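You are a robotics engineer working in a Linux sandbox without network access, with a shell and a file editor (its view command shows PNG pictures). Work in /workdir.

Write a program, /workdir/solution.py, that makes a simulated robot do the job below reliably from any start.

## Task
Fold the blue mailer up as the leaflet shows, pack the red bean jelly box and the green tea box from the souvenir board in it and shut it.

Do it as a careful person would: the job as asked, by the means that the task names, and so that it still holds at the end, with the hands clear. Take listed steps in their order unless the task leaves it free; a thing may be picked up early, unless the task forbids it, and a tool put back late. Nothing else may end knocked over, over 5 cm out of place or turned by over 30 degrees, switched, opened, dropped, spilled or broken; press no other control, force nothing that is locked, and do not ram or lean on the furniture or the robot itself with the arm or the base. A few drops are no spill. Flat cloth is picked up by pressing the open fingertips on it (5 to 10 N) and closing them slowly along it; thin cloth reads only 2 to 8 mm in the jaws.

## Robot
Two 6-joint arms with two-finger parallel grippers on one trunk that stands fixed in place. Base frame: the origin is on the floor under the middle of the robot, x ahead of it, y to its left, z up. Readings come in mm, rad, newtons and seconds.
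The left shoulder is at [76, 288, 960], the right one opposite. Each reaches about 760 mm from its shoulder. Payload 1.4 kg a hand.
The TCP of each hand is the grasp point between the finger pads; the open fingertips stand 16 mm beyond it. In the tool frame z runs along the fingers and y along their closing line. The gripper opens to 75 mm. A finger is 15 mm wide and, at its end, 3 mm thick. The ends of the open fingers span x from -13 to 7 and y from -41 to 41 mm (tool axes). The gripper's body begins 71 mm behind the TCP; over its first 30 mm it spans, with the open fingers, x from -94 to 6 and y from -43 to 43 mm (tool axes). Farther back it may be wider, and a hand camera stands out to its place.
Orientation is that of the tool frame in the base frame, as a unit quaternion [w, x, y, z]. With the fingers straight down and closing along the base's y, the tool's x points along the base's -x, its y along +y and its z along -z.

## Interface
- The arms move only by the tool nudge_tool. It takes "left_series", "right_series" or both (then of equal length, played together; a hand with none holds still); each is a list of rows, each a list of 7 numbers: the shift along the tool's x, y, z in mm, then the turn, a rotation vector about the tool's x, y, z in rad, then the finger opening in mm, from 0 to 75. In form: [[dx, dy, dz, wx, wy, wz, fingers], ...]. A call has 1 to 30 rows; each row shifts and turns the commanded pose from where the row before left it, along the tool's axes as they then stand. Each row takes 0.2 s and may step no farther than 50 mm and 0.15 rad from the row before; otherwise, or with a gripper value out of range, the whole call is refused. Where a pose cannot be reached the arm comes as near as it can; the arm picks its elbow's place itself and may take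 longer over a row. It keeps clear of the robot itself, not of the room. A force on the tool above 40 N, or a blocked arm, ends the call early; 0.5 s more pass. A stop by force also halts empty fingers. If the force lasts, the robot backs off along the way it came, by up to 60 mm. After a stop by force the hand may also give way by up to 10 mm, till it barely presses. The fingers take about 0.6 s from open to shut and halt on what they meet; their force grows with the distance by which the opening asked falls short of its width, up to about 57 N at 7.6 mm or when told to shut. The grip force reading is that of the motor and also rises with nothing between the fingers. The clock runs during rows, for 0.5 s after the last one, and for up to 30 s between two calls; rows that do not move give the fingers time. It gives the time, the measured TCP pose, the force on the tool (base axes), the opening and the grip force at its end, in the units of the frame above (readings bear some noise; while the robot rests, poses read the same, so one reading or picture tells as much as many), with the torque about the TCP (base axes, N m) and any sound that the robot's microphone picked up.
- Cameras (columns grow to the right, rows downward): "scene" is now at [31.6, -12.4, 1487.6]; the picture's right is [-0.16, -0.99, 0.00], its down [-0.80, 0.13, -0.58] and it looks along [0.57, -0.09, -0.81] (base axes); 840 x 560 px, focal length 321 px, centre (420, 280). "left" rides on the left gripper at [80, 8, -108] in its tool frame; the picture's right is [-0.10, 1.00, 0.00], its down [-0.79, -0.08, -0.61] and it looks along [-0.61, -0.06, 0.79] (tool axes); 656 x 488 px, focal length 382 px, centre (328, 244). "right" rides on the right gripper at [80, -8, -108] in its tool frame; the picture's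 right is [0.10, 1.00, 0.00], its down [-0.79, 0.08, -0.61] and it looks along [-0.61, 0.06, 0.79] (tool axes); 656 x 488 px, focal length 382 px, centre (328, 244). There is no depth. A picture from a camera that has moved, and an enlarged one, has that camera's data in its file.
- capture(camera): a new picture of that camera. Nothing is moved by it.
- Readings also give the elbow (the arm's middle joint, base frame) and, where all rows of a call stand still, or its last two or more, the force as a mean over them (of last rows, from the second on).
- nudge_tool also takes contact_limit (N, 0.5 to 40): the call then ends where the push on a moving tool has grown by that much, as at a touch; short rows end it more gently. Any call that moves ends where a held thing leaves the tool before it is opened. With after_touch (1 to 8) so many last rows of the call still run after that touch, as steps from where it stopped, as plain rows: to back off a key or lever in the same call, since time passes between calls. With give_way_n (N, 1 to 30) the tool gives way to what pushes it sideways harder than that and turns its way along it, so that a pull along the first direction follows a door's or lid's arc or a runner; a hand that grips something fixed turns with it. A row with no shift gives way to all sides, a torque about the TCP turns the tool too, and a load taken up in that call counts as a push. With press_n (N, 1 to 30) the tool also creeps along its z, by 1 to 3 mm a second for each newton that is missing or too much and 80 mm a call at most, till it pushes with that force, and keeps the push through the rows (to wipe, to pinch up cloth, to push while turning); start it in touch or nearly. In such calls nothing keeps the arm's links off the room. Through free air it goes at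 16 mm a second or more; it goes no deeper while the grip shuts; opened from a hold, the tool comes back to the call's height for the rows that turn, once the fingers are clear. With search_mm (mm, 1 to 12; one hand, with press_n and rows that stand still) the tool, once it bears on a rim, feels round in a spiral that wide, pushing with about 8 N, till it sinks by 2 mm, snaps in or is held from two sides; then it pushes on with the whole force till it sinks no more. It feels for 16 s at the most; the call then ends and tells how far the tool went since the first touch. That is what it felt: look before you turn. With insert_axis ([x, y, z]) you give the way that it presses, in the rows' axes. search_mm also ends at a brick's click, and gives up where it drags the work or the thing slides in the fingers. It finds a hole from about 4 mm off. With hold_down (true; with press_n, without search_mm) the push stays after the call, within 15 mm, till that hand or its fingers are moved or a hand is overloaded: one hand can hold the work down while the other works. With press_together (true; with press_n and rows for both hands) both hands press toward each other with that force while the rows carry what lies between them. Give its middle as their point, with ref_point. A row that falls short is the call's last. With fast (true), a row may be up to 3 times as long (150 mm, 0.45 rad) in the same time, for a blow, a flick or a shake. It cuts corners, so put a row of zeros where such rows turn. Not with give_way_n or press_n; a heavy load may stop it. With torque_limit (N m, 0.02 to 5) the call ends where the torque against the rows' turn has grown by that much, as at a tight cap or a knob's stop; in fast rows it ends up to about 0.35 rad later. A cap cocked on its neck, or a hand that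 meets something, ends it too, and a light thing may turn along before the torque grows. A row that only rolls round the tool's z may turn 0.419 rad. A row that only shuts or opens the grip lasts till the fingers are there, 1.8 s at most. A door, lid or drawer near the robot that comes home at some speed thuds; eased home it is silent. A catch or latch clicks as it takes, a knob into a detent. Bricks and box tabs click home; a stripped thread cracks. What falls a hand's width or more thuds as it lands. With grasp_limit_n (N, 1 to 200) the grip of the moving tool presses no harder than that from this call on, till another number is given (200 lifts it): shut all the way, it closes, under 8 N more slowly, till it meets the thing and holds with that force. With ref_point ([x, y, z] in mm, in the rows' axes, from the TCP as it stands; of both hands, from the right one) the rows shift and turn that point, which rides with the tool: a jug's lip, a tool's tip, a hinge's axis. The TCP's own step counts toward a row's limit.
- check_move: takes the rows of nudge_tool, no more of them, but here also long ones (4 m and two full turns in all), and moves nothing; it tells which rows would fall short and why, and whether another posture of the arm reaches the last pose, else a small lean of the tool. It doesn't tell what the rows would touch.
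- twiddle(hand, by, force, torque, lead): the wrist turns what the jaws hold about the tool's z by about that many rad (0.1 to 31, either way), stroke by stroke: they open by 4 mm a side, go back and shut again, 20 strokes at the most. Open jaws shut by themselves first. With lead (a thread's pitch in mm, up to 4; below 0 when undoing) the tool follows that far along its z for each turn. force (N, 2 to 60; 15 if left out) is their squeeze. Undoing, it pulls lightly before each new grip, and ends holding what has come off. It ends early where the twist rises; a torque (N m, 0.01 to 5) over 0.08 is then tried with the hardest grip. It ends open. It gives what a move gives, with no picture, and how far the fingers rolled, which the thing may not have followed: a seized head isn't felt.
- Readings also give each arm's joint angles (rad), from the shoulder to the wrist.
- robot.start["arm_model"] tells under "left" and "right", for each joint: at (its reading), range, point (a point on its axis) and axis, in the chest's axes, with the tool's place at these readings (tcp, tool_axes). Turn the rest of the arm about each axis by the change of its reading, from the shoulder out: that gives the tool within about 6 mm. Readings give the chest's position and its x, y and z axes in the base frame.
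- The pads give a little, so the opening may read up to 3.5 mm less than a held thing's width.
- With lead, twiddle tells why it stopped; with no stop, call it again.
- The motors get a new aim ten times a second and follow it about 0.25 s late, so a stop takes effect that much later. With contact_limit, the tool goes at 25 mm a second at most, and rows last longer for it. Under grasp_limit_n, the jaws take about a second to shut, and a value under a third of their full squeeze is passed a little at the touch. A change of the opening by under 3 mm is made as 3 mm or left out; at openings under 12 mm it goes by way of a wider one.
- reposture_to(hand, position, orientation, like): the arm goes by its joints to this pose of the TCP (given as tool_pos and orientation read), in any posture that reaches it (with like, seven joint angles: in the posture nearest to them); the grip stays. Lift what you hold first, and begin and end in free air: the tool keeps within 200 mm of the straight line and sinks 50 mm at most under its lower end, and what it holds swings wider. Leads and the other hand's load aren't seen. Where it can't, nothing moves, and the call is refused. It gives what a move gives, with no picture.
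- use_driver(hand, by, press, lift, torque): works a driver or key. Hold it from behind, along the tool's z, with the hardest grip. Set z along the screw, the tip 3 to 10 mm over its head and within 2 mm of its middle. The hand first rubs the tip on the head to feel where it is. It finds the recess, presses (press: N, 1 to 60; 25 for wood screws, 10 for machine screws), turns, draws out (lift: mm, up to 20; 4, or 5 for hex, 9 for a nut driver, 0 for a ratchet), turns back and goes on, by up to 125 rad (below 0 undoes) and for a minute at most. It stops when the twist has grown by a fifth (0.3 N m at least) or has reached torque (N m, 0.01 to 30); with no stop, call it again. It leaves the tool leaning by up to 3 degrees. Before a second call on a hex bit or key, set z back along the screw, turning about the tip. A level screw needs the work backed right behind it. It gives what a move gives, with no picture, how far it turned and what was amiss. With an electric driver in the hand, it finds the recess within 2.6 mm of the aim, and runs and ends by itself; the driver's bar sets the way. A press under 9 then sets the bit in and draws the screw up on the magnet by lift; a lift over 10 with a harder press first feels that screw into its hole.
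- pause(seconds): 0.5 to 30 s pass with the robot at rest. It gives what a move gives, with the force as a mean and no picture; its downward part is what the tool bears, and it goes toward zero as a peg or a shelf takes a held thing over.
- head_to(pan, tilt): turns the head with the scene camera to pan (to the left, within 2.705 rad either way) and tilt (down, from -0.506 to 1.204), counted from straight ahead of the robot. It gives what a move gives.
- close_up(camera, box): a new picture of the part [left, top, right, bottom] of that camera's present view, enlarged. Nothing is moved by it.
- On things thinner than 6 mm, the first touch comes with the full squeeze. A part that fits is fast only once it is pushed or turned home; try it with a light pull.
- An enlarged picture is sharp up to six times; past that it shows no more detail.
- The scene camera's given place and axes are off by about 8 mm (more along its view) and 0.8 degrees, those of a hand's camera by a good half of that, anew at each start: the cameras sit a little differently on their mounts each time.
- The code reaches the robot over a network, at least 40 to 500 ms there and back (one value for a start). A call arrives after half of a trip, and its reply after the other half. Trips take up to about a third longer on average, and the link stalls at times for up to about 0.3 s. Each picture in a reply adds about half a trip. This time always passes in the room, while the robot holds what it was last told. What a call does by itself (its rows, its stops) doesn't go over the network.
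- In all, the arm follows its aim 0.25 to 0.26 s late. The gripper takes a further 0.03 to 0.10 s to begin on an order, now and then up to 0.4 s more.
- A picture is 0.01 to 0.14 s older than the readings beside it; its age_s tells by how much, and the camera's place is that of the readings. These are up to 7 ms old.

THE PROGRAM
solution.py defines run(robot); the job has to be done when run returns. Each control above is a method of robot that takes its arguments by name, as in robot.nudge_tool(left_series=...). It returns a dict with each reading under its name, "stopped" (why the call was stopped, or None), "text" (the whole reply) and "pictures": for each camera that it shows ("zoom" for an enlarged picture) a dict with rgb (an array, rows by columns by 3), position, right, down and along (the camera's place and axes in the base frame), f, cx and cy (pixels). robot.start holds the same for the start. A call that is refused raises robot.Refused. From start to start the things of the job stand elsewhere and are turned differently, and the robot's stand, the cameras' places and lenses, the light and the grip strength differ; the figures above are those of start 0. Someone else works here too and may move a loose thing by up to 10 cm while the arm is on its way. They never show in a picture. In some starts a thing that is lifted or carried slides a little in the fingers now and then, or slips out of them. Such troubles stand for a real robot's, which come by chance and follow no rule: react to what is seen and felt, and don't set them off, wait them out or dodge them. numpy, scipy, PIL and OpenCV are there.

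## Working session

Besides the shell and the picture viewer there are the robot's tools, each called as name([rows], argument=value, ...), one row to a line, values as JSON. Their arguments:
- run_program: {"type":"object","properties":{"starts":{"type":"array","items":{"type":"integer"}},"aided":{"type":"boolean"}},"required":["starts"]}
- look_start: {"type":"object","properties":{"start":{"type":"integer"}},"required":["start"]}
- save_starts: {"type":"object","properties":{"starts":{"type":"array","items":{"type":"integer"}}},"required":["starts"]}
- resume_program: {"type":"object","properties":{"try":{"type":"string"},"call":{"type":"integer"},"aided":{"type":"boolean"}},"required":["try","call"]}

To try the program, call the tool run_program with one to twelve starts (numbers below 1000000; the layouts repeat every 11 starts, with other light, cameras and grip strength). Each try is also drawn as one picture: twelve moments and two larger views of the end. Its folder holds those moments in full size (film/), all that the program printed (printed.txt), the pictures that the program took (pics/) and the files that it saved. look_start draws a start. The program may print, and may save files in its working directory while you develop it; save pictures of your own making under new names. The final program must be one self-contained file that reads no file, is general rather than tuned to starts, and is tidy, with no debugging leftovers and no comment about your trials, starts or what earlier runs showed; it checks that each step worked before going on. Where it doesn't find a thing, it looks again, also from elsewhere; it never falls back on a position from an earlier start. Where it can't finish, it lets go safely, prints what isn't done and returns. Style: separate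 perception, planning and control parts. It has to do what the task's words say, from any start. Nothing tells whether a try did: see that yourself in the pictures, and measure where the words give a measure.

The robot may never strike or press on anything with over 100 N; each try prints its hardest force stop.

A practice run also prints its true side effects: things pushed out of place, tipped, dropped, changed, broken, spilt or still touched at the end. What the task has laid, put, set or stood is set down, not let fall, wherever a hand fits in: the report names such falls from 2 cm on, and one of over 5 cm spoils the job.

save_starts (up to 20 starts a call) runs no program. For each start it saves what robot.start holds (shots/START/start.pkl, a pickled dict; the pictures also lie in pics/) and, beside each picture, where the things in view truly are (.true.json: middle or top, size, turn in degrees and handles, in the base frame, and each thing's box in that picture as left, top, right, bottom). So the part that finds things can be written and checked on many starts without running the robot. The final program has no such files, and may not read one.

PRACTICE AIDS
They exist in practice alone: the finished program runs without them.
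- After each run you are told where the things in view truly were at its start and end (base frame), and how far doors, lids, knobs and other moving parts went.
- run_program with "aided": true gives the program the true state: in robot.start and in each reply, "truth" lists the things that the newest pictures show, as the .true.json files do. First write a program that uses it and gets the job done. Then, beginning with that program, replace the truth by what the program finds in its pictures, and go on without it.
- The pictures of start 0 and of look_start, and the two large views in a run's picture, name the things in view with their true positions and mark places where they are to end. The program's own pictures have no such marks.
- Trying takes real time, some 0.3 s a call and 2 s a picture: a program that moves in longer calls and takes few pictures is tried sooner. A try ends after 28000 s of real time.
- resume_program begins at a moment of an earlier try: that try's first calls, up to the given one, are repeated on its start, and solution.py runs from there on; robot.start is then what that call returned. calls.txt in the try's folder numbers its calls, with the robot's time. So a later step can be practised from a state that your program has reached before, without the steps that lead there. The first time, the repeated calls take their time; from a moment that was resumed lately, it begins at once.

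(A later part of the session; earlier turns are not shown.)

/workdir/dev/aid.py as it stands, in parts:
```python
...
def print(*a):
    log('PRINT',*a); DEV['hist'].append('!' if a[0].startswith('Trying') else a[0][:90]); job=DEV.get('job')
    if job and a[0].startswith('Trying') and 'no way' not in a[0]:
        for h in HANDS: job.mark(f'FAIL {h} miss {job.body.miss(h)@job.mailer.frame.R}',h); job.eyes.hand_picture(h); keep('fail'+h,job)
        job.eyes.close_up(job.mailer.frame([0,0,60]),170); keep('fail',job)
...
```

run_program(starts=[5000,5001,5002,5003,5004,5005,5006,5007,5008,5009,5010,5011])

```text
start 5000: the program ran to its end; ended at 1525 s after 734 calls; force stops 1, the hardest at 40 N; side effects: none; picture: runs/103_start5000/film.png
truly, at the start (base frame, mm): blue mailer middle [471.0, 228.0, 750.0], turned 52.0 degrees; red bean jelly box middle [443.0, -78.0, 765.0], turned -144.0 degrees; blue mailer inside top [468.0, 231.0, 751.0], turned 52.0 degrees; green tea box middle [496.0, -149.0, 764.0], turned -144.0 degrees; blue mailer left lid wing middle [267.0, 254.0, 750.0], turned to 0.0 degrees (shut 90.0, open 0.0); blue mailer left back ear middle [331.0, 192.0, 750.0], turned to 0.0 degrees (shut 90.0, open 0.0); blue mailer lid middle [333.0, 338.0, 750.0], turned to -0.0 degrees (shut 90.0, open 0.0); blue mailer back wall middle [401.0, 284.0, 750.0], turned to -0.0 degrees (shut 90.0, open 0.0); blue mailer tuck flap middle [267.0, 389.0, 750.0], turned to -0.0 degrees (shut 90.0, open 0.0); blue mailer left outer wall middle [393.0, 129.0, 750.0], turned to -0.0 degrees (shut 90.0, open 0.0); blue mailer left wall top middle [371.0, 101.0, 750.0], turned to 0.0 degrees (shut 90.0, open 0.0); blue mailer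 left inner wall middle [349.0, 74.0, 750.0], turned to 0.0 degrees (shut 90.0, open 0.0); blue mailer right lid wing middle [398.0, 421.0, 750.0], turned to 0.0 degrees (shut 90.0, open 0.0); blue mailer right back ear middle [474.0, 373.0, 750.0], turned to 0.0 degrees (shut 90.0, open 0.0); blue mailer left front ear middle [469.0, 84.0, 750.0], turned to -0.0 degrees (shut 90.0, open 0.0); blue mailer front wall middle [541.0, 174.0, 750.0], turned to 0.0 degrees (shut 90.0, open 0.0)
truly, at the end (base frame, mm): blue mailer middle [408.0, 122.0, 750.0], turned -62.0 degrees; red bean jelly box middle [429.0, 99.0, 762.0], turned -154.0 degrees; blue mailer inside top [411.0, 123.0, 751.0], turned -62.0 degrees; green tea box middle [400.0, 150.0, 761.0], turned -152.0 degrees; blue mailer left wall top middle [365.0, 201.0, 815.0], turned to 82.4 degrees (shut 90.0, open 0.0); blue mailer left outer wall middle [364.0, 204.0, 783.0], turned to 89.6 degrees (shut 90.0, open 0.0); blue mailer left back ear middle [392.0, 216.0, 781.0], turned to 89.5 degrees (shut 90.0, open 0.0); blue mailer left inner wall middle [367.0, 198.0, 784.0], turned to 96.9 degrees (shut 90.0, open 0.0); blue mailer left lid wing middle [372.0, 191.0, 789.0], turned to 100.8 degrees (shut 90.0, open 0.0); blue mailer left front ear middle [337.0, 186.0, 781.0], turned to 89.5 degrees (shut 90.0, open 0.0); blue mailer lid middle [408.0, 122.0, 813.0], turned to 91.4 degrees (shut 90.0, open 0.0); blue mailer back wall middle [457.0, 148.0, 783.0], turned to 91.0 degrees (shut 90.0, open 0.0); blue mailer tuck flap middle [360.0, 96.0, 781.0], turned to 88.2 degrees (shut 90.0, open 0.0); blue mailer front wall middle [357.0, 95.0, 782.0], turned to 89.4 degrees (shut 90.0, open 0.0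)
truly, parts that move: blue mailer left lid wing turns from 90 (shut) to 0 (open) degrees: 0 at the start, 0 to 169.4 on the way, 100.8 at the end; blue mailer left back ear turns from 90 (shut) to 0 (open) degrees: 0 at the start, -31.6 to 148.5 on the way, 89.5 at the end; blue mailer lid turns from 90 (shut) to 0 (open) degrees: -0 at the start, -37.7 to 91.4 on the way, 91.4 at the end; blue mailer back wall turns from 90 (shut) to 0 (open) degrees: -0 at the start, -0 to 149.1 on the way, 91 at the end; blue mailer tuck flap turns from 90 (shut) to 0 (open) degrees: -0 at the start, -5 to 112.3 on the way, 88.2 at the end; blue mailer left outer wall turns from 90 (shut) to 0 (open) degrees: -0 at the start, -0 to 90.4 on the way, 89.6 at the end; blue mailer left wall top turns from 90 (shut) to 0 (open) degrees: 0 at the start, 0 to 98.1 on the way, 82.4 at the end; blue mailer left inner wall turns from 90 (shut) to 0 (open) degrees: 0 at the start, 0 to 107.3 on the way, 96.9 at the end
Trying to raise the flap front: a move ended early: stopped in row 13 (left hand): the force on the tool passed its limit at 40 N (the readings are from after the stop); the commanded pose is now the measured one
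The mailer is folded up, packed and shut.

start 5001: the program ran to its end; ended at 1891 s after 865 calls; force stops 0; side effects: none; picture: runs/103_start5001/film.png
truly, at the start (base frame, mm): blue mailer middle [492.0, 360.0, 741.0], turned -77.0 degrees; red bean jelly box middle [403.0, -84.0, 757.0], turned -112.0 degrees; blue mailer inside top [496.0, 360.0, 743.0], turned -77.0 degrees; green tea box middle [490.0, -119.0, 756.0], turned -112.0 degrees; blue mailer left front ear middle [380.0, 451.0, 741.0], turned to -0.0 degrees (shut 90.0, open 0.0); blue mailer left inner wall middle [446.0, 551.0, 741.0], turned to 0.0 degrees (shut 90.0, open 0.0); blue mailer left wall top middle [454.0, 517.0, 741.0], turned to 0.0 degrees (shut 90.0, open 0.0); blue mailer left outer wall middle [462.0, 482.0, 741.0], turned to -0.0 degrees (shut 90.0, open 0.0); blue mailer front wall middle [405.0, 339.0, 741.0], turned to 0.0 degrees (shut 90.0, open 0.0); souvenir board middle [449.0, -102.0, 745.0], turned -112.0 degrees; blue mailer left back ear middle [550.0, 492.0, 741.0], turned to 0.0 degrees (shut 90.0, open 0.0); blue mailer right front ear middle [433.0, 227.0, 741.0], turned to -0.0 degrees (shut 90.0, open 0.0)
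truly, at the end (base frame, mm): blue mailer middle [420.0, 141.0, 741.0], turned -61.0 degrees; red bean jelly box middle [436.0, 119.0, 753.0], turned -149.0 degrees; blue mailer inside top [423.0, 143.0, 743.0], turned -61.0 degrees; blue mailer left wall top middle [376.0, 220.0, 807.0], turned to 85.3 degrees (shut 90.0, open 0.0); blue mailer left outer wall middle [374.0, 223.0, 774.0], turned to 89.6 degrees (shut 90.0, open 0.0); blue mailer left back ear middle [403.0, 235.0, 772.0], turned to 89.5 degrees (shut 90.0, open 0.0); blue mailer left inner wall middle [378.0, 216.0, 775.0], turned to 94.0 degrees (shut 90.0, open 0.0); blue mailer left lid wing middle [383.0, 210.0, 780.0], turned to 98.4 degrees (shut 90.0, open 0.0); blue mailer left front ear middle [348.0, 204.0, 773.0], turned to 89.5 degrees (shut 90.0, open 0.0); blue mailer lid middle [420.0, 141.0, 804.0], turned to 91.3 degrees (shut 90.0, open 0.0); blue mailer back wall middle [469.0, 168.0, 774.0], turned to 91.1 degrees (shut 90.0, open 0.0); blue mailer tuck flap middle [373.0, 115.0, 773.0], turned to 88.3 degrees (shut 90.0, open 0.0); blue mailer front wall middle [370.0, 113.0, 774.0], turned to 89.3 degrees (shut 90.0, open 0.0)
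truly, parts that move: blue mailer left front ear turns from 90 (shut) to 0 (open) degrees: -0 at the start, -2.4 to 155.7 on the way, 89.5 at the end; blue mailer left inner wall turns from 90 (shut) to 0 (open) degrees: 0 at the start, -0.1 to 103.6 on the way, 94 at the end; blue mailer left wall top turns from 90 (shut) to 0 (open) degrees: 0 at the start, -0.1 to 97.7 on the way, 85.3 at the end; blue mailer left outer wall turns from 90 (shut) to 0 (open) degrees: -0 at the start, -4.8 to 90.4 on the way, 89.6 at the end; blue mailer front wall turns from 90 (shut) to 0 (open) degrees: 0 at the start, -0.4 to 136.6 on the way, 89.3 at the end; blue mailer left back ear turns from 90 (shut) to 0 (open) degrees: 0 at the start, -27.6 to 141.8 on the way, 89.5 at the end; blue mailer right front ear turns from 90 (shut) to 0 (open) degrees: -0 at the start, -2.6 to 148.2 on the way, 89.5 at the end; blue mailer back wall turns from 90 (shut) to 0 (open) degrees: -0 at the start, -0 to 147.6 on the way, 91.1 at the end
Trying to pack the green tea box: the box is not in the fingers as it should be
Trying to pack the green tea box: the box is not in the fingers as it should be
The mailer is folded up, packed and shut.

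start 5002: the program ran to its end; ended at 1493 s after 813 calls; force stops 0; side effects: none; picture: runs/103_start5002/film.png
truly, at the start (base frame, mm): blue mailer middle [451.0, 256.0, 744.0], turned -89.0 degrees; red bean jelly box middle [445.0, -147.0, 759.0], turned -98.0 degrees; blue mailer inside top [455.0, 256.0, 746.0], turned -89.0 degrees; green tea box middle [542.0, -160.0, 758.0], turned -98.0 degrees; blue mailer left inner wall middle [448.0, 453.0, 744.0], turned to 0.0 degrees (shut 90.0, open 0.0); blue mailer left front ear middle [361.0, 369.0, 744.0], turned to -0.0 degrees (shut 90.0, open 0.0); blue mailer left wall top middle [448.0, 418.0, 744.0], turned to 0.0 degrees (shut 90.0, open 0.0); blue mailer left outer wall middle [449.0, 382.0, 744.0], turned to -0.0 degrees (shut 90.0, open 0.0); blue mailer left back ear middle [537.0, 372.0, 744.0], turned to 0.0 degrees (shut 90.0, open 0.0); blue mailer front wall middle [362.0, 254.0, 744.0], turned to 0.0 degrees (shut 90.0, open 0.0); souvenir board middle [496.0, -153.0, 748.0], turned -98.0 degrees
truly, at the end (base frame, mm): blue mailer middle [447.0, 153.0, 744.0], turned -68.0 degrees; red bean jelly box middle [443.0, 182.0, 756.0], turned 22.0 degrees; green tea box middle [463.0, 129.0, 755.0], turned -158.0 degrees; blue mailer left wall top middle [414.0, 237.0, 809.0], turned to 91.5 degrees (shut 90.0, open 0.0); blue mailer left outer wall middle [413.0, 240.0, 777.0], turned to 89.6 degrees (shut 90.0, open 0.0); blue mailer left front ear middle [385.0, 225.0, 775.0], turned to 89.5 degrees (shut 90.0, open 0.0); blue mailer left inner wall middle [416.0, 234.0, 777.0], turned to 87.9 degrees (shut 90.0, open 0.0); blue mailer left lid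 wing middle [420.0, 227.0, 783.0], turned to 98.4 degrees (shut 90.0, open 0.0); blue mailer lid middle [448.0, 153.0, 807.0], turned to 91.4 degrees (shut 90.0, open 0.0); blue mailer front wall middle [395.0, 132.0, 776.0], turned to 89.4 degrees (shut 90.0, open 0.0); blue mailer tuck flap middle [397.0, 133.0, 775.0], turned to 88.2 degrees (shut 90.0, open 0.0); blue mailer back wall middle [499.0, 174.0, 777.0], turned to 91.0 degrees (shut 90.0, open 0.0)
truly, parts that move: blue mailer left inner wall turns from 90 (shut) to 0 (open) degrees: 0 at the start, 0 to 109.6 on the way, 87.9 at the end; blue mailer left front ear turns from 90 (shut) to 0 (open) degrees: -0 at the start, -7.6 to 153.1 on the way, 89.5 at the end; blue mailer left wall top turns from 90 (shut) to 0 (open) degrees: 0 at the start, 0 to 95.6 on the way, 91.5 at the end; blue mailer left outer wall turns from 90 (shut) to 0 (open) degrees: -0 at the start, -2.9 to 90.4 on the way, 89.6 at the end; blue mailer left back ear turns from 90 (shut) to 0 (open) degrees: 0 at the start, -40 to 140.2 on the way, 89.5 at the end; blue mailer front wall turns from 90 (shut) to 0 (open) degrees: 0 at the start, 0 to 139.6 on the way, 89.4 at the end; blue mailer back wall turns from 90 (shut) to 0 (open) degrees: -0 at the start, -0.1 to 151.1 on the way, 91 at the end; blue mailer right front ear turns from 90 (shut) to 0 (open) degrees: -0 at the start, -6.7 to 150.2 on the way, 89.5 at the end
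The mailer is folded up, packed and shut.

start 5003: the program ran to its end; ended at 1689 s after 879 calls; force stops 0; side effects: none; picture: runs/103_start5003/film.png
truly, at the start (base frame, mm): blue mailer middle [380.0, 290.0, 748.0], turned -90.0 degrees; red bean jelly box middle [583.0, -46.0, 763.0], turned 47.0 degrees; blue mailer inside top [384.0, 290.0, 749.0], turned -90.0 degrees; green tea box middle [511.0, 20.0, 763.0], turned 47.0 degrees; blue mailer front wall middle [291.0, 290.0, 748.0], turned to 0.0 degrees (shut 90.0, open 0.0); blue mailer left front ear middle [293.0, 405.0, 748.0], turned to -0.0 degrees (shut 90.0, open 0.0); blue mailer left outer wall middle [381.0, 416.0, 748.0], turned to -0.0 degrees (shut 90.0, open 0.0); blue mailer left wall top middle [381.0, 451.0, 748.0], turned to 0.0 degrees (shut 90.0, open 0.0); blue mailer left inner wall middle [381.0, 487.0, 748.0], turned to 0.0 degrees (shut 90.0, open 0.0); blue mailer back wall middle [469.0, 289.0, 748.0], turned to -0.0 degrees (shut 90.0, open 0.0); blue mailer left back ear middle [468.0, 404.0, 748.0], turned to 0.0 degrees (shut 90.0, open 0.0); blue mailer right front ear middle [292.0, 175.0, 748.0], turned to -0.0 degrees (shut 90.0, open 0.0); blue mailer right outer wall middle [379.0, 164.0, 748.0], turned to -0.0 degrees (shut 90.0, open 0.0); blue mailer right wall top middle [379.0, 128.0, 748.0], turned to 0.0 degrees (shut 90.0, open 0.0); blue mailer right back ear middle [467.0, 174.0, 748.0], turned to 0.0 degrees (shut 90.0, open 0.0); blue mailer left lid wing middle [557.0, 395.0, 748.0], turned to 0.0 degrees (shut 90.0, open 0.0)
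truly, at the end (base frame, mm): blue mailer middle [403.0, 193.0, 748.0], turned -55.0 degrees; green tea box middle [388.0, 220.0, 759.0], turned 34.0 degrees; blue mailer left wall top middle [352.0, 267.0, 813.0], turned to 89.1 degrees (shut 90.0, open 0.0); blue mailer left outer wall middle [350.0, 270.0, 781.0], turned to 89.6 degrees (shut 90.0, open 0.0); blue mailer left inner wall middle [354.0, 264.0, 781.0], turned to 90.3 degrees (shut 90.0, open 0.0); blue mailer left lid wing middle [360.0, 258.0, 787.0], turned to 99.2 degrees (shut 90.0, open 0.0); blue mailer left front ear middle [326.0, 249.0, 779.0], turned to 89.5 degrees (shut 90.0, open 0.0); blue mailer lid middle [404.0, 193.0, 811.0], turned to 91.4 degrees (shut 90.0, open 0.0); blue mailer back wall middle [449.0, 224.0, 781.0], turned to 91.1 degrees (shut 90.0, open 0.0); blue mailer tuck flap middle [359.0, 162.0, 779.0], turned to 88.2 degrees (shut 90.0, open 0.0); blue mailer front wall middle [357.0, 160.0, 780.0], turned to 89.3 degrees (shut 90.0, open 0.0); blue mailer right wall top middle [455.0, 118.0, 813.0], turned to 88.2 degrees (shut 90.0, open 0.0); blue mailer right lid wing middle [449.0, 129.0, 787.0], turned to 97.9 degrees (shut 90.0, open 0.0); blue mailer right inner wall middle [452.0, 122.0, 781.0], turned to 91.1 degrees (shut 90.0, open 0.0); blue mailer right outer wall middle [456.0, 116.0, 781.0], turned to 89.6 degrees (shut 90.0, open 0.0); blue mailer right front ear middle [428.0, 101.0, 779.0], turned to 89.5 degrees (shut 90.0, open 0.0)
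truly, parts that move: blue mailer front wall turns from 90 (shut) to 0 (open) degrees: 0 at the start, 0 to 138 on the way, 89.3 at the end; blue mailer left front ear turns from 90 (shut) to 0 (open) degrees: -0 at the start, -4.5 to 158 on the way, 89.5 at the end; blue mailer left outer wall turns from 90 (shut) to 0 (open) degrees: -0 at the start, -0 to 90.4 on the way, 89.6 at the end; blue mailer left wall top turns from 90 (shut) to 0 (open) degrees: 0 at the start, -0.1 to 98.2 on the way, 89.1 at the end; blue mailer left inner wall turns from 90 (shut) to 0 (open) degrees: 0 at the start, -0.1 to 103.6 on the way, 90.3 at the end; blue mailer back wall turns from 90 (shut) to 0 (open) degrees: -0 at the start, -0.1 to 156.5 on the way, 91.1 at the end; blue mailer left back ear turns from 90 (shut) to 0 (open) degrees: 0 at the start, -59.4 to 147.9 on the way, 89.5 at the end; blue mailer right front ear turns from 90 (shut) to 0 (open) degrees: -0 at the start, -4.5 to 155.2 on the way, 89.5 at the end
The mailer is folded up, packed and shut.

start 5004: the program ran to its end; ended at 1452 s after 760 calls; force stops 0; side effects: none; picture: runs/103_start5004/film.png
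truly, at the start (base frame, mm): blue mailer middle [426.0, 267.0, 747.0], turned -61.0 degrees; red bean jelly box middle [577.0, -98.0, 762.0], turned 8.0 degrees; blue mailer inside top [430.0, 269.0, 748.0], turned -61.0 degrees; green tea box middle [564.0, -5.0, 761.0], turned 8.0 degrees; blue mailer left front ear middle [294.0, 325.0, 747.0], turned to -0.0 degrees (shut 90.0, open 0.0); blue mailer front wall middle [349.0, 224.0, 747.0], turned to 0.0 degrees (shut 90.0, open 0.0); blue mailer left outer wall middle [365.0, 377.0, 747.0], turned to -0.0 degrees (shut 90.0, open 0.0); blue mailer left wall top middle [347.0, 409.0, 747.0], turned to 0.0 degrees (shut 90.0, open 0.0); blue mailer left inner wall middle [330.0, 439.0, 747.0], turned to 0.0 degrees (shut 90.0, open 0.0); blue mailer left back ear middle [447.0, 411.0, 747.0], turned to 0.0 degrees (shut 90.0, open 0.0); blue mailer right front ear middle [406.0, 124.0, 747.0], turned to -0.0 degrees (shut 90.0, open 0.0); blue mailer back wall middle [504.0, 311.0, 747.0], turned to -0.0 degrees (shut 90.0, open 0.0); blue mailer right outer wall middle [488.0, 157.0, 747.0], turned to -0.0 degrees (shut 90.0, open 0.0); blue mailer right wall top middle [505.0, 126.0, 747.0], turned to 0.0 degrees (shut 90.0, open 0.0); blue mailer right back ear middle [559.0, 210.0, 747.0], turned to 0.0 degrees (shut 90.0, open 0.0); blue mailer left lid wing middle [529.0, 446.0, 747.0], turned to 0.0 degrees (shut 90.0, open 0.0)
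truly, at the end (base frame, mm): blue mailer middle [401.0, 191.0, 747.0], turned -64.0 degrees; red bean jelly box middle [419.0, 167.0, 759.0], turned 26.0 degrees; blue mailer inside top [405.0, 193.0, 748.0], turned -64.0 degrees; green tea box middle [397.0, 219.0, 758.0], turned 25.0 degrees; blue mailer left wall top middle [361.0, 272.0, 812.0], turned to 87.7 degrees (shut 90.0, open 0.0); blue mailer left outer wall middle [360.0, 275.0, 780.0], turned to 89.6 degrees (shut 90.0, open 0.0); blue mailer left back ear middle [389.0, 286.0, 778.0], turned to 89.5 degrees (shut 90.0, open 0.0); blue mailer left inner wall middle [363.0, 269.0, 780.0], turned to 91.6 degrees (shut 90.0, open 0.0); blue mailer left front ear middle [333.0, 258.0, 778.0], turned to 89.5 degrees (shut 90.0, open 0.0); blue mailer left lid wing middle [367.0, 263.0, 786.0], turned to 98.2 degrees (shut 90.0, open 0.0); blue mailer lid middle [401.0, 192.0, 810.0], turned to 91.4 degrees (shut 90.0, open 0.0); blue mailer back wall middle [451.0, 216.0, 780.0], turned to 91.0 degrees (shut 90.0, open 0.0); blue mailer tuck flap middle [353.0, 168.0, 778.0], turned to 88.2 degrees (shut 90.0, open 0.0); blue mailer front wall middle [350.0, 166.0, 779.0], turned to 89.4 degrees (shut 90.0, open 0.0); blue mailer right wall top middle [441.0, 110.0, 812.0], turned to 87.9 degrees (shut 90.0, open 0.0); blue mailer right lid wing middle [437.0, 122.0, 786.0], turned to 98.2 degrees (shut 90.0, open 0.0)
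truly, parts that move: blue mailer left front ear turns from 90 (shut) to 0 (open) degrees: -0 at the start, -5.9 to 148.5 on the way, 89.5 at the end; blue mailer front wall turns from 90 (shut) to 0 (open) degrees: 0 at the start, 0 to 138.9 on the way, 89.4 at the end; blue mailer left outer wall turns from 90 (shut) to 0 (open) degrees: -0 at the start, -0 to 90.4 on the way, 89.6 at the end; blue mailer left wall top turns from 90 (shut) to 0 (open) degrees: 0 at the start, 0 to 98 on the way, 87.7 at the end; blue mailer left inner wall turns from 90 (shut) to 0 (open) degrees: 0 at the start, 0 to 109.1 on the way, 91.6 at the end; blue mailer left back ear turns from 90 (shut) to 0 (open) degrees: 0 at the start, -25.3 to 147.5 on the way, 89.5 at the end; blue mailer right front ear turns from 90 (shut) to 0 (open) degrees: -0 at the start, -5.9 to 151.9 on the way, 89.5 at the end; blue mailer back wall turns from 90 (shut) to 0 (open) degrees: -0 at the start, -0 to 146.9 on the way, 91 at the end
The mailer is folded up, packed and shut.

start 5005: the program ran to its end; ended at 1625 s after 722 calls; force stops 0; side effects: none; picture: runs/103_start5005/film.png
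truly, at the start (base frame, mm): blue mailer middle [442.0, 122.0, 744.0], turned -74.0 degrees; red bean jelly box middle [491.0, -261.0, 760.0], turned -116.0 degrees; blue mailer inside top [446.0, 123.0, 746.0], turned -74.0 degrees; green tea box middle [579.0, -303.0, 759.0], turned -116.0 degrees; blue mailer front wall middle [357.0, 97.0, 744.0], turned to 0.0 degrees (shut 90.0, open 0.0); blue mailer right front ear middle [390.0, -13.0, 744.0], turned to -0.0 degrees (shut 90.0, open 0.0); blue mailer left front ear middle [326.0, 208.0, 744.0], turned to -0.0 degrees (shut 90.0, open 0.0); blue mailer right outer wall middle [477.0, 1.0, 744.0], turned to -0.0 degrees (shut 90.0, open 0.0); blue mailer left outer wall middle [407.0, 243.0, 744.0], turned to -0.0 degrees (shut 90.0, open 0.0); blue mailer right wall top middle [487.0, -33.0, 744.0], turned to 0.0 degrees (shut 90.0, open 0.0); blue mailer left wall top middle [397.0, 277.0, 744.0], turned to 0.0 degrees (shut 90.0, open 0.0); blue mailer back wall middle [528.0, 147.0, 744.0], turned to -0.0 degrees (shut 90.0, open 0.0); blue mailer right inner wall middle [497.0, -67.0, 744.0], turned to 0.0 degrees (shut 90.0, open 0.0); blue mailer left inner wall middle [387.0, 311.0, 744.0], turned to 0.0 degrees (shut 90.0, open 0.0); blue mailer right back ear middle [558.0, 36.0, 744.0], turned to 0.0 degrees (shut 90.0, open 0.0); blue mailer left back ear middle [494.0, 257.0, 744.0], turned to 0.0 degrees (shut 90.0, open 0.0)
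truly, at the end (base frame, mm): blue mailer middle [441.0, 112.0, 744.0], turned -65.0 degrees; blue mailer inside top [444.0, 114.0, 746.0], turned -65.0 degrees; blue mailer left wall top middle [402.0, 193.0, 809.0], turned to 92.2 degrees (shut 90.0, open 0.0); blue mailer left outer wall middle [401.0, 196.0, 777.0], turned to 89.6 degrees (shut 90.0, open 0.0); blue mailer left back ear middle [430.0, 206.0, 775.0], turned to 89.5 degrees (shut 90.0, open 0.0); blue mailer left inner wall middle [404.0, 190.0, 777.0], turned to 87.2 degrees (shut 90.0, open 0.0); blue mailer left front ear middle [374.0, 180.0, 776.0], turned to 89.5 degrees (shut 90.0, open 0.0); blue mailer left lid wing middle [408.0, 184.0, 783.0], turned to 97.9 degrees (shut 90.0, open 0.0); souvenir board middle [537.0, -283.0, 748.0], turned -116.0 degrees; blue mailer lid middle [441.0, 112.0, 807.0], turned to 91.4 degrees (shut 90.0, open 0.0)
truly, parts that move: blue mailer front wall turns from 90 (shut) to 0 (open) degrees: 0 at the start, 0 to 144 on the way, 89.4 at the end; blue mailer right front ear turns from 90 (shut) to 0 (open) degrees: -0 at the start, -16.7 to 149.8 on the way, 89.5 at the end; blue mailer left front ear turns from 90 (shut) to 0 (open) degrees: -0 at the start, -16.7 to 148.8 on the way, 89.5 at the end; blue mailer right outer wall turns from 90 (shut) to 0 (open) degrees: -0 at the start, -0 to 90.4 on the way, 89.6 at the end; blue mailer left outer wall turns from 90 (shut) to 0 (open) degrees: -0 at the start, -0 to 90.4 on the way, 89.6 at the end; blue mailer right wall top turns from 90 (shut) to 0 (open) degrees: 0 at the start, -0.3 to 99 on the way, 82.9 at the end; blue mailer left wall top turns from 90 (shut) to 0 (open) degrees: 0 at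 the start, 0 to 98.3 on the way, 92.2 at the end; blue mailer back wall turns from 90 (shut) to 0 (open) degrees: -0 at the start, -0 to 151.2 on the way, 91 at the end
The mailer is folded up, packed and shut.

start 5006: the program ran to its end; ended at 1568 s after 733 calls; force stops 0; side effects: none; picture: runs/103_start5006/film.png
truly, at the start (base frame, mm): blue mailer middle [415.0, 178.0, 748.0], turned -67.0 degrees; red bean jelly box middle [588.0, -74.0, 762.0], turned -170.0 degrees; blue mailer inside top [418.0, 179.0, 749.0], turned -67.0 degrees; green tea box middle [604.0, -161.0, 762.0], turned -170.0 degrees; blue mailer left outer wall middle [365.0, 293.0, 748.0], turned to -0.0 degrees (shut 90.0, open 0.0); blue mailer left front ear middle [289.0, 249.0, 748.0], turned to -0.0 degrees (shut 90.0, open 0.0); blue mailer left wall top middle [351.0, 326.0, 748.0], turned to 0.0 degrees (shut 90.0, open 0.0); blue mailer left inner wall middle [337.0, 359.0, 748.0], turned to 0.0 degrees (shut 90.0, open 0.0); blue mailer left back ear middle [450.0, 318.0, 748.0], turned to 0.0 degrees (shut 90.0, open 0.0); blue mailer front wall middle [333.0, 143.0, 748.0], turned to 0.0 degrees (shut 90.0, open 0.0); blue mailer back wall middle [497.0, 213.0, 748.0], turned to -0.0 degrees (shut 90.0, open 0.0); blue mailer left lid wing middle [535.0, 345.0, 748.0], turned to 0.0 degrees (shut 90.0, open 0.0); blue mailer right front ear middle [380.0, 37.0, 748.0], turned to -0.0 degrees (shut 90.0, open 0.0); blue mailer lid middle [577.0, 248.0, 748.0], turned to -0.0 degrees (shut 90.0, open 0.0); blue mailer right outer wall middle [465.0, 62.0, 748.0], turned to -0.0 degrees (shut 90.0, open 0.0); blue mailer right back ear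 middle [541.0, 107.0, 748.0], turned to 0.0 degrees (shut 90.0, open 0.0)
truly, at the end (base frame, mm): blue mailer middle [419.0, 121.0, 748.0], turned -88.0 degrees; blue mailer inside top [423.0, 121.0, 749.0], turned -88.0 degrees; blue mailer left wall top middle [415.0, 211.0, 814.0], turned to 81.0 degrees (shut 90.0, open 0.0); blue mailer left front ear middle [384.0, 210.0, 779.0], turned to 89.5 degrees (shut 90.0, open 0.0); blue mailer left outer wall middle [415.0, 214.0, 781.0], turned to 89.6 degrees (shut 90.0, open 0.0); blue mailer left inner wall middle [416.0, 207.0, 782.0], turned to 98.3 degrees (shut 90.0, open 0.0); blue mailer left lid wing middle [417.0, 200.0, 787.0], turned to 97.0 degrees (shut 90.0, open 0.0); blue mailer lid middle [419.0, 121.0, 811.0], turned to 91.4 degrees (shut 90.0, open 0.0); blue mailer front wall middle [362.0, 119.0, 780.0], turned to 89.4 degrees (shut 90.0, open 0.0); blue mailer tuck flap middle [365.0, 119.0, 779.0], turned to 88.2 degrees (shut 90.0, open 0.0)
truly, parts that move: blue mailer left outer wall turns from 90 (shut) to 0 (open) degrees: -0 at the start, -0 to 90.4 on the way, 89.6 at the end; blue mailer left front ear turns from 90 (shut) to 0 (open) degrees: -0 at the start, -6.8 to 152 on the way, 89.5 at the end; blue mailer left wall top turns from 90 (shut) to 0 (open) degrees: 0 at the start, -0.1 to 98 on the way, 81 at the end; blue mailer left inner wall turns from 90 (shut) to 0 (open) degrees: 0 at the start, -0.1 to 110.5 on the way, 98.3 at the end; blue mailer left back ear turns from 90 (shut) to 0 (open) degrees: 0 at the start, -27.7 to 151.1 on the way, 89.5 at the end; blue mailer front wall turns from 90 (shut) to 0 (open) degrees: 0 at the start, 0 to 139.7 on the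 way, 89.4 at the end; blue mailer back wall turns from 90 (shut) to 0 (open) degrees: -0 at the start, -0.3 to 147.6 on the way, 91 at the end; blue mailer left lid wing turns from 90 (shut) to 0 (open) degrees: 0 at the start, 0 to 162.8 on the way, 97 at the end
The mailer is folded up, packed and shut.

start 5007: the program ran to its end; ended at 1567 s after 786 calls; force stops 0; side effects: none; picture: runs/103_start5007/film.png
truly, at the start (base frame, mm): blue mailer middle [422.0, 282.0, 746.0], turned -55.0 degrees; red bean jelly box middle [566.0, -69.0, 761.0], turned 166.0 degrees; blue mailer inside top [426.0, 284.0, 748.0], turned -55.0 degrees; green tea box middle [542.0, -168.0, 762.0], turned 166.0 degrees; blue mailer front wall middle [350.0, 231.0, 746.0], turned to 0.0 degrees (shut 90.0, open 0.0); blue mailer left front ear middle [284.0, 326.0, 746.0], turned to -0.0 degrees (shut 90.0, open 0.0); blue mailer left outer wall middle [350.0, 385.0, 746.0], turned to -0.0 degrees (shut 90.0, open 0.0); blue mailer right front ear middle [417.0, 138.0, 746.0], turned to -0.0 degrees (shut 90.0, open 0.0); blue mailer left wall top middle [329.0, 414.0, 746.0], turned to 0.0 degrees (shut 90.0, open 0.0); blue mailer left inner wall middle [309.0, 443.0, 746.0], turned to 0.0 degrees (shut 90.0, open 0.0); blue mailer right outer wall middle [495.0, 179.0, 746.0], turned to -0.0 degrees (shut 90.0, open 0.0); blue mailer back wall middle [495.0, 333.0, 746.0], turned to -0.0 degrees (shut 90.0, open 0.0); blue mailer left back ear middle [428.0, 427.0, 746.0], turned to 0.0 degrees (shut 90.0, open 0.0); blue mailer right wall top middle [515.0, 150.0, 746.0], turned to 0.0 degrees (shut 90.0, open 0.0); blue mailer right back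 ear middle [560.0, 238.0, 746.0], turned to 0.0 degrees (shut 90.0, open 0.0); blue mailer right inner wall middle [536.0, 121.0, 746.0], turned to 0.0 degrees (shut 90.0, open 0.0)
truly, at the end (base frame, mm): blue mailer middle [411.0, 115.0, 746.0], turned -64.0 degrees; blue mailer left wall top middle [371.0, 196.0, 812.0], turned to 81.7 degrees (shut 90.0, open 0.0); blue mailer left outer wall middle [370.0, 199.0, 779.0], turned to 89.6 degrees (shut 90.0, open 0.0); blue mailer left back ear middle [399.0, 209.0, 777.0], turned to 89.5 degrees (shut 90.0, open 0.0); blue mailer left inner wall middle [373.0, 192.0, 780.0], turned to 97.6 degrees (shut 90.0, open 0.0); blue mailer left front ear middle [343.0, 182.0, 778.0], turned to 89.5 degrees (shut 90.0, open 0.0); blue mailer left lid wing middle [377.0, 186.0, 785.0], turned to 98.7 degrees (shut 90.0, open 0.0); blue mailer lid middle [411.0, 115.0, 809.0], turned to 91.4 degrees (shut 90.0, open 0.0); blue mailer back wall middle [461.0, 140.0, 779.0], turned to 91.0 degrees (shut 90.0, open 0.0)
truly, parts that move: blue mailer front wall turns from 90 (shut) to 0 (open) degrees: 0 at the start, 0 to 141 on the way, 89.4 at the end; blue mailer left front ear turns from 90 (shut) to 0 (open) degrees: -0 at the start, -9.6 to 152.1 on the way, 89.5 at the end; blue mailer left outer wall turns from 90 (shut) to 0 (open) degrees: -0 at the start, -0 to 90.4 on the way, 89.6 at the end; blue mailer right front ear turns from 90 (shut) to 0 (open) degrees: -0 at the start, -9.6 to 144.9 on the way, 89.5 at the end; blue mailer left wall top turns from 90 (shut) to 0 (open) degrees: 0 at the start, -0.1 to 98.6 on the way, 81.7 at the end; blue mailer left inner wall turns from 90 (shut) to 0 (open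) degrees: 0 at the start, -0.1 to 109.5 on the way, 97.6 at the end; blue mailer right outer wall turns from 90 (shut) to 0 (open) degrees: -0 at the start, -0.1 to 90.4 on the way, 89.6 at the end; blue mailer back wall turns from 90 (shut) to 0 (open) degrees: -0 at the start, -0 to 149.1 on the way, 91 at the end
The mailer is folded up, packed and shut.

start 5008: the program ran to its end; ended at 1524 s after 768 calls; force stops 0; side effects: none; picture: runs/103_start5008/film.png
truly, at the start (base frame, mm): blue mailer middle [460.0, 40.0, 743.0], turned -128.0 degrees; red bean jelly box middle [440.0, -352.0, 758.0], turned -147.0 degrees; blue mailer inside top [463.0, 37.0, 744.0], turned -128.0 degrees; green tea box middle [492.0, -430.0, 757.0], turned -147.0 degrees; souvenir board middle [467.0, -393.0, 746.0], turned -147.0 degrees; blue mailer right inner wall middle [339.0, -115.0, 743.0], turned to 0.0 degrees (shut 90.0, open 0.0); blue mailer right wall top middle [360.0, -88.0, 743.0], turned to 0.0 degrees (shut 90.0, open 0.0); blue mailer right back ear middle [458.0, -105.0, 743.0], turned to 0.0 degrees (shut 90.0, open 0.0); blue mailer right outer wall middle [382.0, -60.0, 743.0], turned to -0.0 degrees (shut 90.0, open 0.0); blue mailer right lid wing middle [534.0, -153.0, 743.0], turned to 0.0 degrees (shut 90.0, open 0.0); blue mailer left front ear middle [462.0, 184.0, 743.0], turned to -0.0 degrees (shut 90.0, open 0.0); blue mailer right front ear middle [320.0, 3.0, 743.0], turned to -0.0 degrees (shut 90.0, open 0.0); blue mailer front wall middle [390.0, 94.0, 743.0], turned to 0.0 degrees (shut 90.0, open 0.0); blue mailer left inner wall middle [582.0, 195.0, 743.0], turned to 0.0 degrees (shut 90.0, open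 0.0); blue mailer left wall top middle [560.0, 167.0, 743.0], turned to 0.0 degrees (shut 90.0, open 0.0); blue mailer left outer wall middle [538.0, 139.0, 743.0], turned to -0.0 degrees (shut 90.0, open 0.0)
truly, at the end (base frame, mm): blue mailer middle [452.0, 118.0, 743.0], turned -63.0 degrees; blue mailer inside top [455.0, 120.0, 744.0], turned -63.0 degrees; green tea box middle [472.0, 94.0, 754.0], turned -152.0 degrees; souvenir board middle [467.0, -393.0, 746.0], turned -147.0 degrees; blue mailer left wall top middle [410.0, 198.0, 808.0], turned to 89.9 degrees (shut 90.0, open 0.0); blue mailer left outer wall middle [409.0, 201.0, 775.0], turned to 89.6 degrees (shut 90.0, open 0.0); blue mailer left back ear middle [438.0, 212.0, 773.0], turned to 89.5 degrees (shut 90.0, open 0.0); blue mailer left inner wall middle [412.0, 195.0, 776.0], turned to 89.5 degrees (shut 90.0, open 0.0); blue mailer left front ear middle [382.0, 184.0, 774.0], turned to 89.5 degrees (shut 90.0, open 0.0); blue mailer left lid wing middle [417.0, 188.0, 782.0], turned to 100.2 degrees (shut 90.0, open 0.0)
truly, parts that move: blue mailer right inner wall turns from 90 (shut) to 0 (open) degrees: 0 at the start, 0 to 99 on the way, 97.2 at the end; blue mailer right wall top turns from 90 (shut) to 0 (open) degrees: 0 at the start, -0.3 to 98.5 on the way, 82.1 at the end; blue mailer right back ear turns from 90 (shut) to 0 (open) degrees: 0 at the start, -31.1 to 146 on the way, 89.5 at the end; blue mailer right outer wall turns from 90 (shut) to 0 (open) degrees: -0 at the start, -0 to 90.4 on the way, 89.6 at the end; blue mailer right lid wing turns from 90 (shut) to 0 (open) degrees: 0 at the start, 0 to 168 on the way, 99.8 at the end; blue mailer left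 front ear turns from 90 (shut) to 0 (open) degrees: -0 at the start, -17.1 to 156.1 on the way, 89.5 at the end; blue mailer right front ear turns from 90 (shut) to 0 (open) degrees: -0 at the start, -17.1 to 155.5 on the way, 89.5 at the end; blue mailer front wall turns from 90 (shut) to 0 (open) degrees: 0 at the start, 0 to 144.1 on the way, 89.4 at the end
The mailer is folded up, packed and shut.

start 5009: the program ran to its end; ended at 1344 s after 722 calls; force stops 0; side effects: none; picture: runs/103_start5009/film.png
truly, at the start (base frame, mm): blue mailer middle [455.0, -51.0, 736.0], turned -117.0 degrees; red bean jelly box middle [440.0, -319.0, 751.0], turned -151.0 degrees; blue mailer inside top [458.0, -53.0, 738.0], turned -117.0 degrees; green tea box middle [486.0, -404.0, 750.0], turned -151.0 degrees; blue mailer front wall middle [376.0, -11.0, 736.0], turned to 0.0 degrees (shut 90.0, open 0.0); blue mailer right front ear middle [324.0, -113.0, 736.0], turned to -0.0 degrees (shut 90.0, open 0.0); blue mailer left front ear middle [429.0, 91.0, 736.0], turned to -0.0 degrees (shut 90.0, open 0.0); blue mailer right outer wall middle [397.0, -163.0, 736.0], turned to -0.0 degrees (shut 90.0, open 0.0); blue mailer left outer wall middle [512.0, 61.0, 736.0], turned to -0.0 degrees (shut 90.0, open 0.0); blue mailer right wall top middle [381.0, -195.0, 736.0], turned to 0.0 degrees (shut 90.0, open 0.0); blue mailer left wall top middle [529.0, 93.0, 736.0], turned to 0.0 degrees (shut 90.0, open 0.0); blue mailer right inner wall middle [365.0, -226.0, 736.0], turned to 0.0 degrees (shut 90.0, open 0.0); blue mailer back wall middle [534.0, -92.0, 736.0], turned to -0.0 degrees (shut 90.0, open 0.0); blue mailer left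 inner wall middle [545.0, 124.0, 736.0], turned to 0.0 degrees (shut 90.0, open 0.0); blue mailer right back ear middle [480.0, -193.0, 736.0], turned to 0.0 degrees (shut 90.0, open 0.0); blue mailer left back ear middle [585.0, 11.0, 736.0], turned to 0.0 degrees (shut 90.0, open 0.0)
truly, at the end (base frame, mm): blue mailer middle [439.0, 112.0, 736.0], turned -63.0 degrees; blue mailer inside top [443.0, 113.0, 738.0], turned -63.0 degrees; souvenir board middle [464.0, -363.0, 740.0], turned -151.0 degrees; blue mailer left wall top middle [399.0, 192.0, 801.0], turned to 90.2 degrees (shut 90.0, open 0.0); blue mailer left outer wall middle [397.0, 195.0, 769.0], turned to 89.6 degrees (shut 90.0, open 0.0); blue mailer left back ear middle [426.0, 206.0, 767.0], turned to 89.5 degrees (shut 90.0, open 0.0); blue mailer left inner wall middle [401.0, 189.0, 769.0], turned to 89.1 degrees (shut 90.0, open 0.0); blue mailer left front ear middle [371.0, 178.0, 768.0], turned to 89.5 degrees (shut 90.0, open 0.0); blue mailer left lid wing middle [405.0, 183.0, 775.0], turned to 96.0 degrees (shut 90.0, open 0.0)
truly, parts that move: blue mailer front wall turns from 90 (shut) to 0 (open) degrees: 0 at the start, 0 to 138.6 on the way, 89.3 at the end; blue mailer right front ear turns from 90 (shut) to 0 (open) degrees: -0 at the start, -5.5 to 155.3 on the way, 89.5 at the end; blue mailer left front ear turns from 90 (shut) to 0 (open) degrees: -0 at the start, -5.5 to 154.9 on the way, 89.5 at the end; blue mailer right outer wall turns from 90 (shut) to 0 (open) degrees: -0 at the start, -0 to 90.4 on the way, 89.6 at the end; blue mailer left outer wall turns from 90 (shut) to 0 (open) degrees: -0 at the start, -0 to 90.4 on the way, 89.6 at the end;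 blue mailer right wall top turns from 90 (shut) to 0 (open) degrees: 0 at the start, -0.2 to 98.8 on the way, 81.1 at the end; blue mailer left wall top turns from 90 (shut) to 0 (open) degrees: 0 at the start, 0 to 97.9 on the way, 90.2 at the end; blue mailer right inner wall turns from 90 (shut) to 0 (open) degrees: 0 at the start, 0 to 108.3 on the way, 98.2 at the end
Trying to lift the lid: left hand out of reach, approached as far as the arm can: row 23 (row 23: the arm would meet the other arm; short by 6.0 mm and 0.017 rad)
The mailer is folded up, packed and shut.

start 5010: the program ran to its end; ended at 1579 s after 688 calls; force stops 0; side effects: none; picture: runs/103_start5010/film.png
truly, at the start (base frame, mm): blue mailer middle [441.0, 222.0, 742.0], turned -67.0 degrees; red bean jelly box middle [571.0, -101.0, 756.0], turned -116.0 degrees; blue mailer inside top [444.0, 224.0, 744.0], turned -67.0 degrees; green tea box middle [663.0, -146.0, 756.0], turned -116.0 degrees; blue mailer left front ear middle [315.0, 293.0, 742.0], turned to -0.0 degrees (shut 90.0, open 0.0); blue mailer front wall middle [359.0, 187.0, 742.0], turned to 0.0 degrees (shut 90.0, open 0.0); blue mailer left outer wall middle [391.0, 338.0, 742.0], turned to -0.0 degrees (shut 90.0, open 0.0); blue mailer left wall top middle [376.0, 371.0, 742.0], turned to 0.0 degrees (shut 90.0, open 0.0); blue mailer left inner wall middle [362.0, 403.0, 742.0], turned to 0.0 degrees (shut 90.0, open 0.0); blue mailer right front ear middle [406.0, 82.0, 742.0], turned to -0.0 degrees (shut 90.0, open 0.0); blue mailer left back ear middle [475.0, 363.0, 742.0], turned to 0.0 degrees (shut 90.0, open 0.0); blue mailer back wall middle [523.0, 258.0, 742.0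], turned to -0.0 degrees (shut 90.0, open 0.0); blue mailer right outer wall middle [491.0, 107.0, 742.0], turned to -0.0 degrees (shut 90.0, open 0.0); blue mailer right wall top middle [505.0, 74.0, 742.0], turned to 0.0 degrees (shut 90.0, open 0.0); blue mailer right back ear middle [567.0, 151.0, 742.0], turned to 0.0 degrees (shut 90.0, open 0.0); blue mailer right inner wall middle [519.0, 41.0, 742.0], turned to 0.0 degrees (shut 90.0, open 0.0)
truly, at the end (base frame, mm): blue mailer middle [415.0, 94.0, 742.0], turned -95.0 degrees; blue mailer inside top [419.0, 93.0, 744.0], turned -95.0 degrees; blue mailer left wall top middle [423.0, 184.0, 807.0], turned to 85.1 degrees (shut 90.0, open 0.0); blue mailer left front ear middle [391.0, 186.0, 774.0], turned to 89.5 degrees (shut 90.0, open 0.0); blue mailer left outer wall middle [423.0, 187.0, 775.0], turned to 89.6 degrees (shut 90.0, open 0.0); blue mailer left inner wall middle [423.0, 180.0, 776.0], turned to 94.2 degrees (shut 90.0, open 0.0); blue mailer left lid wing middle [423.0, 172.0, 781.0], turned to 98.1 degrees (shut 90.0, open 0.0); blue mailer left back ear middle [454.0, 181.0, 773.0], turned to 89.5 degrees (shut 90.0, open 0.0); blue mailer front wall middle [358.0, 99.0, 774.0], turned to 89.3 degrees (shut 90.0, open 0.0); blue mailer tuck flap middle [361.0, 99.0, 773.0], turned to 88.2 degrees (shut 90.0, open 0.0)
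truly, parts that move: blue mailer left front ear turns from 90 (shut) to 0 (open) degrees: -0 at the start, -5.8 to 153.9 on the way, 89.5 at the end; blue mailer front wall turns from 90 (shut) to 0 (open) degrees: 0 at the start, 0 to 138.8 on the way, 89.3 at the end; blue mailer left outer wall turns from 90 (shut) to 0 (open) degrees: -0 at the start, -0 to 90.4 on the way, 89.6 at the end; blue mailer left wall top turns from 90 (shut) to 0 (open) degrees: 0 at the start, 0 to 98 on the way, 85.1 at the end; blue mailer left inner wall turns from 90 (shut) to 0 (open) degrees: 0 at the start, 0 to 101.6 on the way, 94.2 at the end; blue mailer right front ear turns from 90 (shut) to 0 (open) degrees: -0 at the start, -5.8 to 149.8 on the way, 89.5 at the end; blue mailer left back ear turns from 90 (shut) to 0 (open) degrees: 0 at the start, -25.3 to 146.4 on the way, 89.5 at the end; blue mailer back wall turns from 90 (shut) to 0 (open) degrees: -0 at the start, -0.3 to 146.8 on the way, 91 at the end
The mailer is folded up, packed and shut.

start 5011: the program ran to its end; ended at 1488 s after 804 calls; force stops 0; side effects: none; picture: runs/103_start5011/film.png
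truly, at the start (base frame, mm): blue mailer middle [471.0, 228.0, 750.0], turned 52.0 degrees; red bean jelly box middle [443.0, -78.0, 765.0], turned -144.0 degrees; blue mailer inside top [468.0, 231.0, 751.0], turned 52.0 degrees; green tea box middle [496.0, -149.0, 764.0], turned -144.0 degrees; blue mailer back wall middle [401.0, 284.0, 750.0], turned to -0.0 degrees (shut 90.0, open 0.0); blue mailer left back ear middle [331.0, 192.0, 750.0], turned to 0.0 degrees (shut 90.0, open 0.0); blue mailer lid middle [333.0, 338.0, 750.0], turned to -0.0 degrees (shut 90.0, open 0.0); blue mailer left lid wing middle [267.0, 254.0, 750.0], turned to 0.0 degrees (shut 90.0, open 0.0); blue mailer left outer wall middle [393.0, 129.0, 750.0], turned to -0.0 degrees (shut 90.0, open 0.0); blue mailer left wall top middle [371.0, 101.0, 750.0], turned to 0.0 degrees (shut 90.0, open 0.0); blue mailer right back ear middle [474.0, 373.0, 750.0], turned to 0.0 degrees (shut 90.0, open 0.0); blue mailer tuck flap middle [267.0, 389.0, 750.0], turned to -0.0 degrees (shut 90.0, open 0.0); blue mailer left inner wall middle [349.0, 74.0, 750.0], turned to 0.0 degrees (shut 90.0, open 0.0); blue mailer right lid wing middle [398.0, 421.0, 750.0], turned to 0.0 degrees (shut 90.0, open 0.0); blue mailer front wall middle [541.0, 174.0, 750.0], turned to 0.0 degrees (shut 90.0, open 0.0); blue mailer left front ear middle [469.0, 84.0, 750.0], turned to -0.0 degrees (shut 90.0, open 0.0)
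truly, at the end (base frame, mm): blue mailer middle [397.0, 136.0, 750.0], turned -63.0 degrees; red bean jelly box middle [417.0, 117.0, 762.0], turned -159.0 degrees; green tea box middle [390.0, 167.0, 761.0], turned -149.0 degrees; blue mailer left wall top middle [356.0, 217.0, 815.0], turned to 88.8 degrees (shut 90.0, open 0.0); blue mailer left outer wall middle [354.0, 220.0, 783.0], turned to 89.6 degrees (shut 90.0, open 0.0); blue mailer left inner wall middle [358.0, 213.0, 783.0], turned to 90.6 degrees (shut 90.0, open 0.0); blue mailer left lid wing middle [362.0, 207.0, 789.0], turned to 97.7 degrees (shut 90.0, open 0.0); blue mailer left front ear middle [328.0, 202.0, 781.0], turned to 89.5 degrees (shut 90.0, open 0.0); blue mailer lid middle [397.0, 137.0, 813.0], turned to 91.3 degrees (shut 90.0, open 0.0); blue mailer back wall middle [447.0, 162.0, 783.0], turned to 91.1 degrees (shut 90.0, open 0.0); blue mailer tuck flap middle [349.0, 112.0, 781.0], turned to 88.3 degrees (shut 90.0, open 0.0); blue mailer front wall middle [346.0, 111.0, 782.0], turned to 89.3 degrees (shut 90.0, open 0.0)
truly, parts that move: blue mailer back wall turns from 90 (shut) to 0 (open) degrees: -0 at the start, -0.5 to 148 on the way, 91.1 at the end; blue mailer left back ear turns from 90 (shut) to 0 (open) degrees: 0 at the start, -27.8 to 151.4 on the way, 89.5 at the end; blue mailer lid turns from 90 (shut) to 0 (open) degrees: -0 at the start, -39.4 to 91.4 on the way, 91.3 at the end; blue mailer left lid wing turns from 90 (shut) to 0 (open) degrees: 0 at the start, 0 to 164.5 on the way, 97.7 at the end; blue mailer left outer wall turns from 90 (shut) to 0 (open) degrees: -0 at the start, -0 to 90.4 on the way, 89.6 at the end; blue mailer left wall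 top turns from 90 (shut) to 0 (open) degrees: 0 at the start, -0.1 to 98.1 on the way, 88.8 at the end; blue mailer right back ear turns from 90 (shut) to 0 (open) degrees: 0 at the start, -27.8 to 150.8 on the way, 89.5 at the end; blue mailer tuck flap turns from 90 (shut) to 0 (open) degrees: -0 at the start, -4.5 to 114.9 on the way, 88.3 at the end
Trying to lift the lid: the flap is not between the fingers
Trying to lift the lid: the flap is not between the fingers
The mailer is folded up, packed and shut.
```

```bash
cd /workdir && cat dev/verify.py && python dev/verify.py 103 && python -c "
from PIL import Image; print(Image.open('/tmp/v103.png').size)"
```

```text
import sys,glob,os
from PIL import Image, ImageDraw
run=sys.argv[1]
ds=sorted(glob.glob(f'runs/{run}_*'))
W,H=270,180
im=Image.new('RGB',(W*6,H*((len(ds)+1)//2)))
for k,d in enumerate(ds):
    z=sorted(glob.glob(d+'/pics/*_zoom.png'),key=lambda p:int(os.path.basename(p).split('_')[0]))
    n=[int(os.path.basename(p).split('_')[0]) for p in z]
    first=[i for i in range(len(n)) if i==0 or n[i]-n[i-1]>3]
    multi=[i for i in first if i+1<len(n) and n[i+1]-n[i]<=3]
    for j,i in enumerate((multi[-1],first[-2],first[-1])):
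        p=Image.open(z[i]).convert('RGB').crop((150,70,690,430+60)).resize((W,H)); ImageDraw.Draw(p).text((3,3),d.split('start')[1]+' '+str(n[i]),fill=(255,255,0))
        im.paste(p,(((k%2)*3+j)*W,(k//2)*H))
im.save(f'/tmp/v{run}.png')
(1620, 1080)
```

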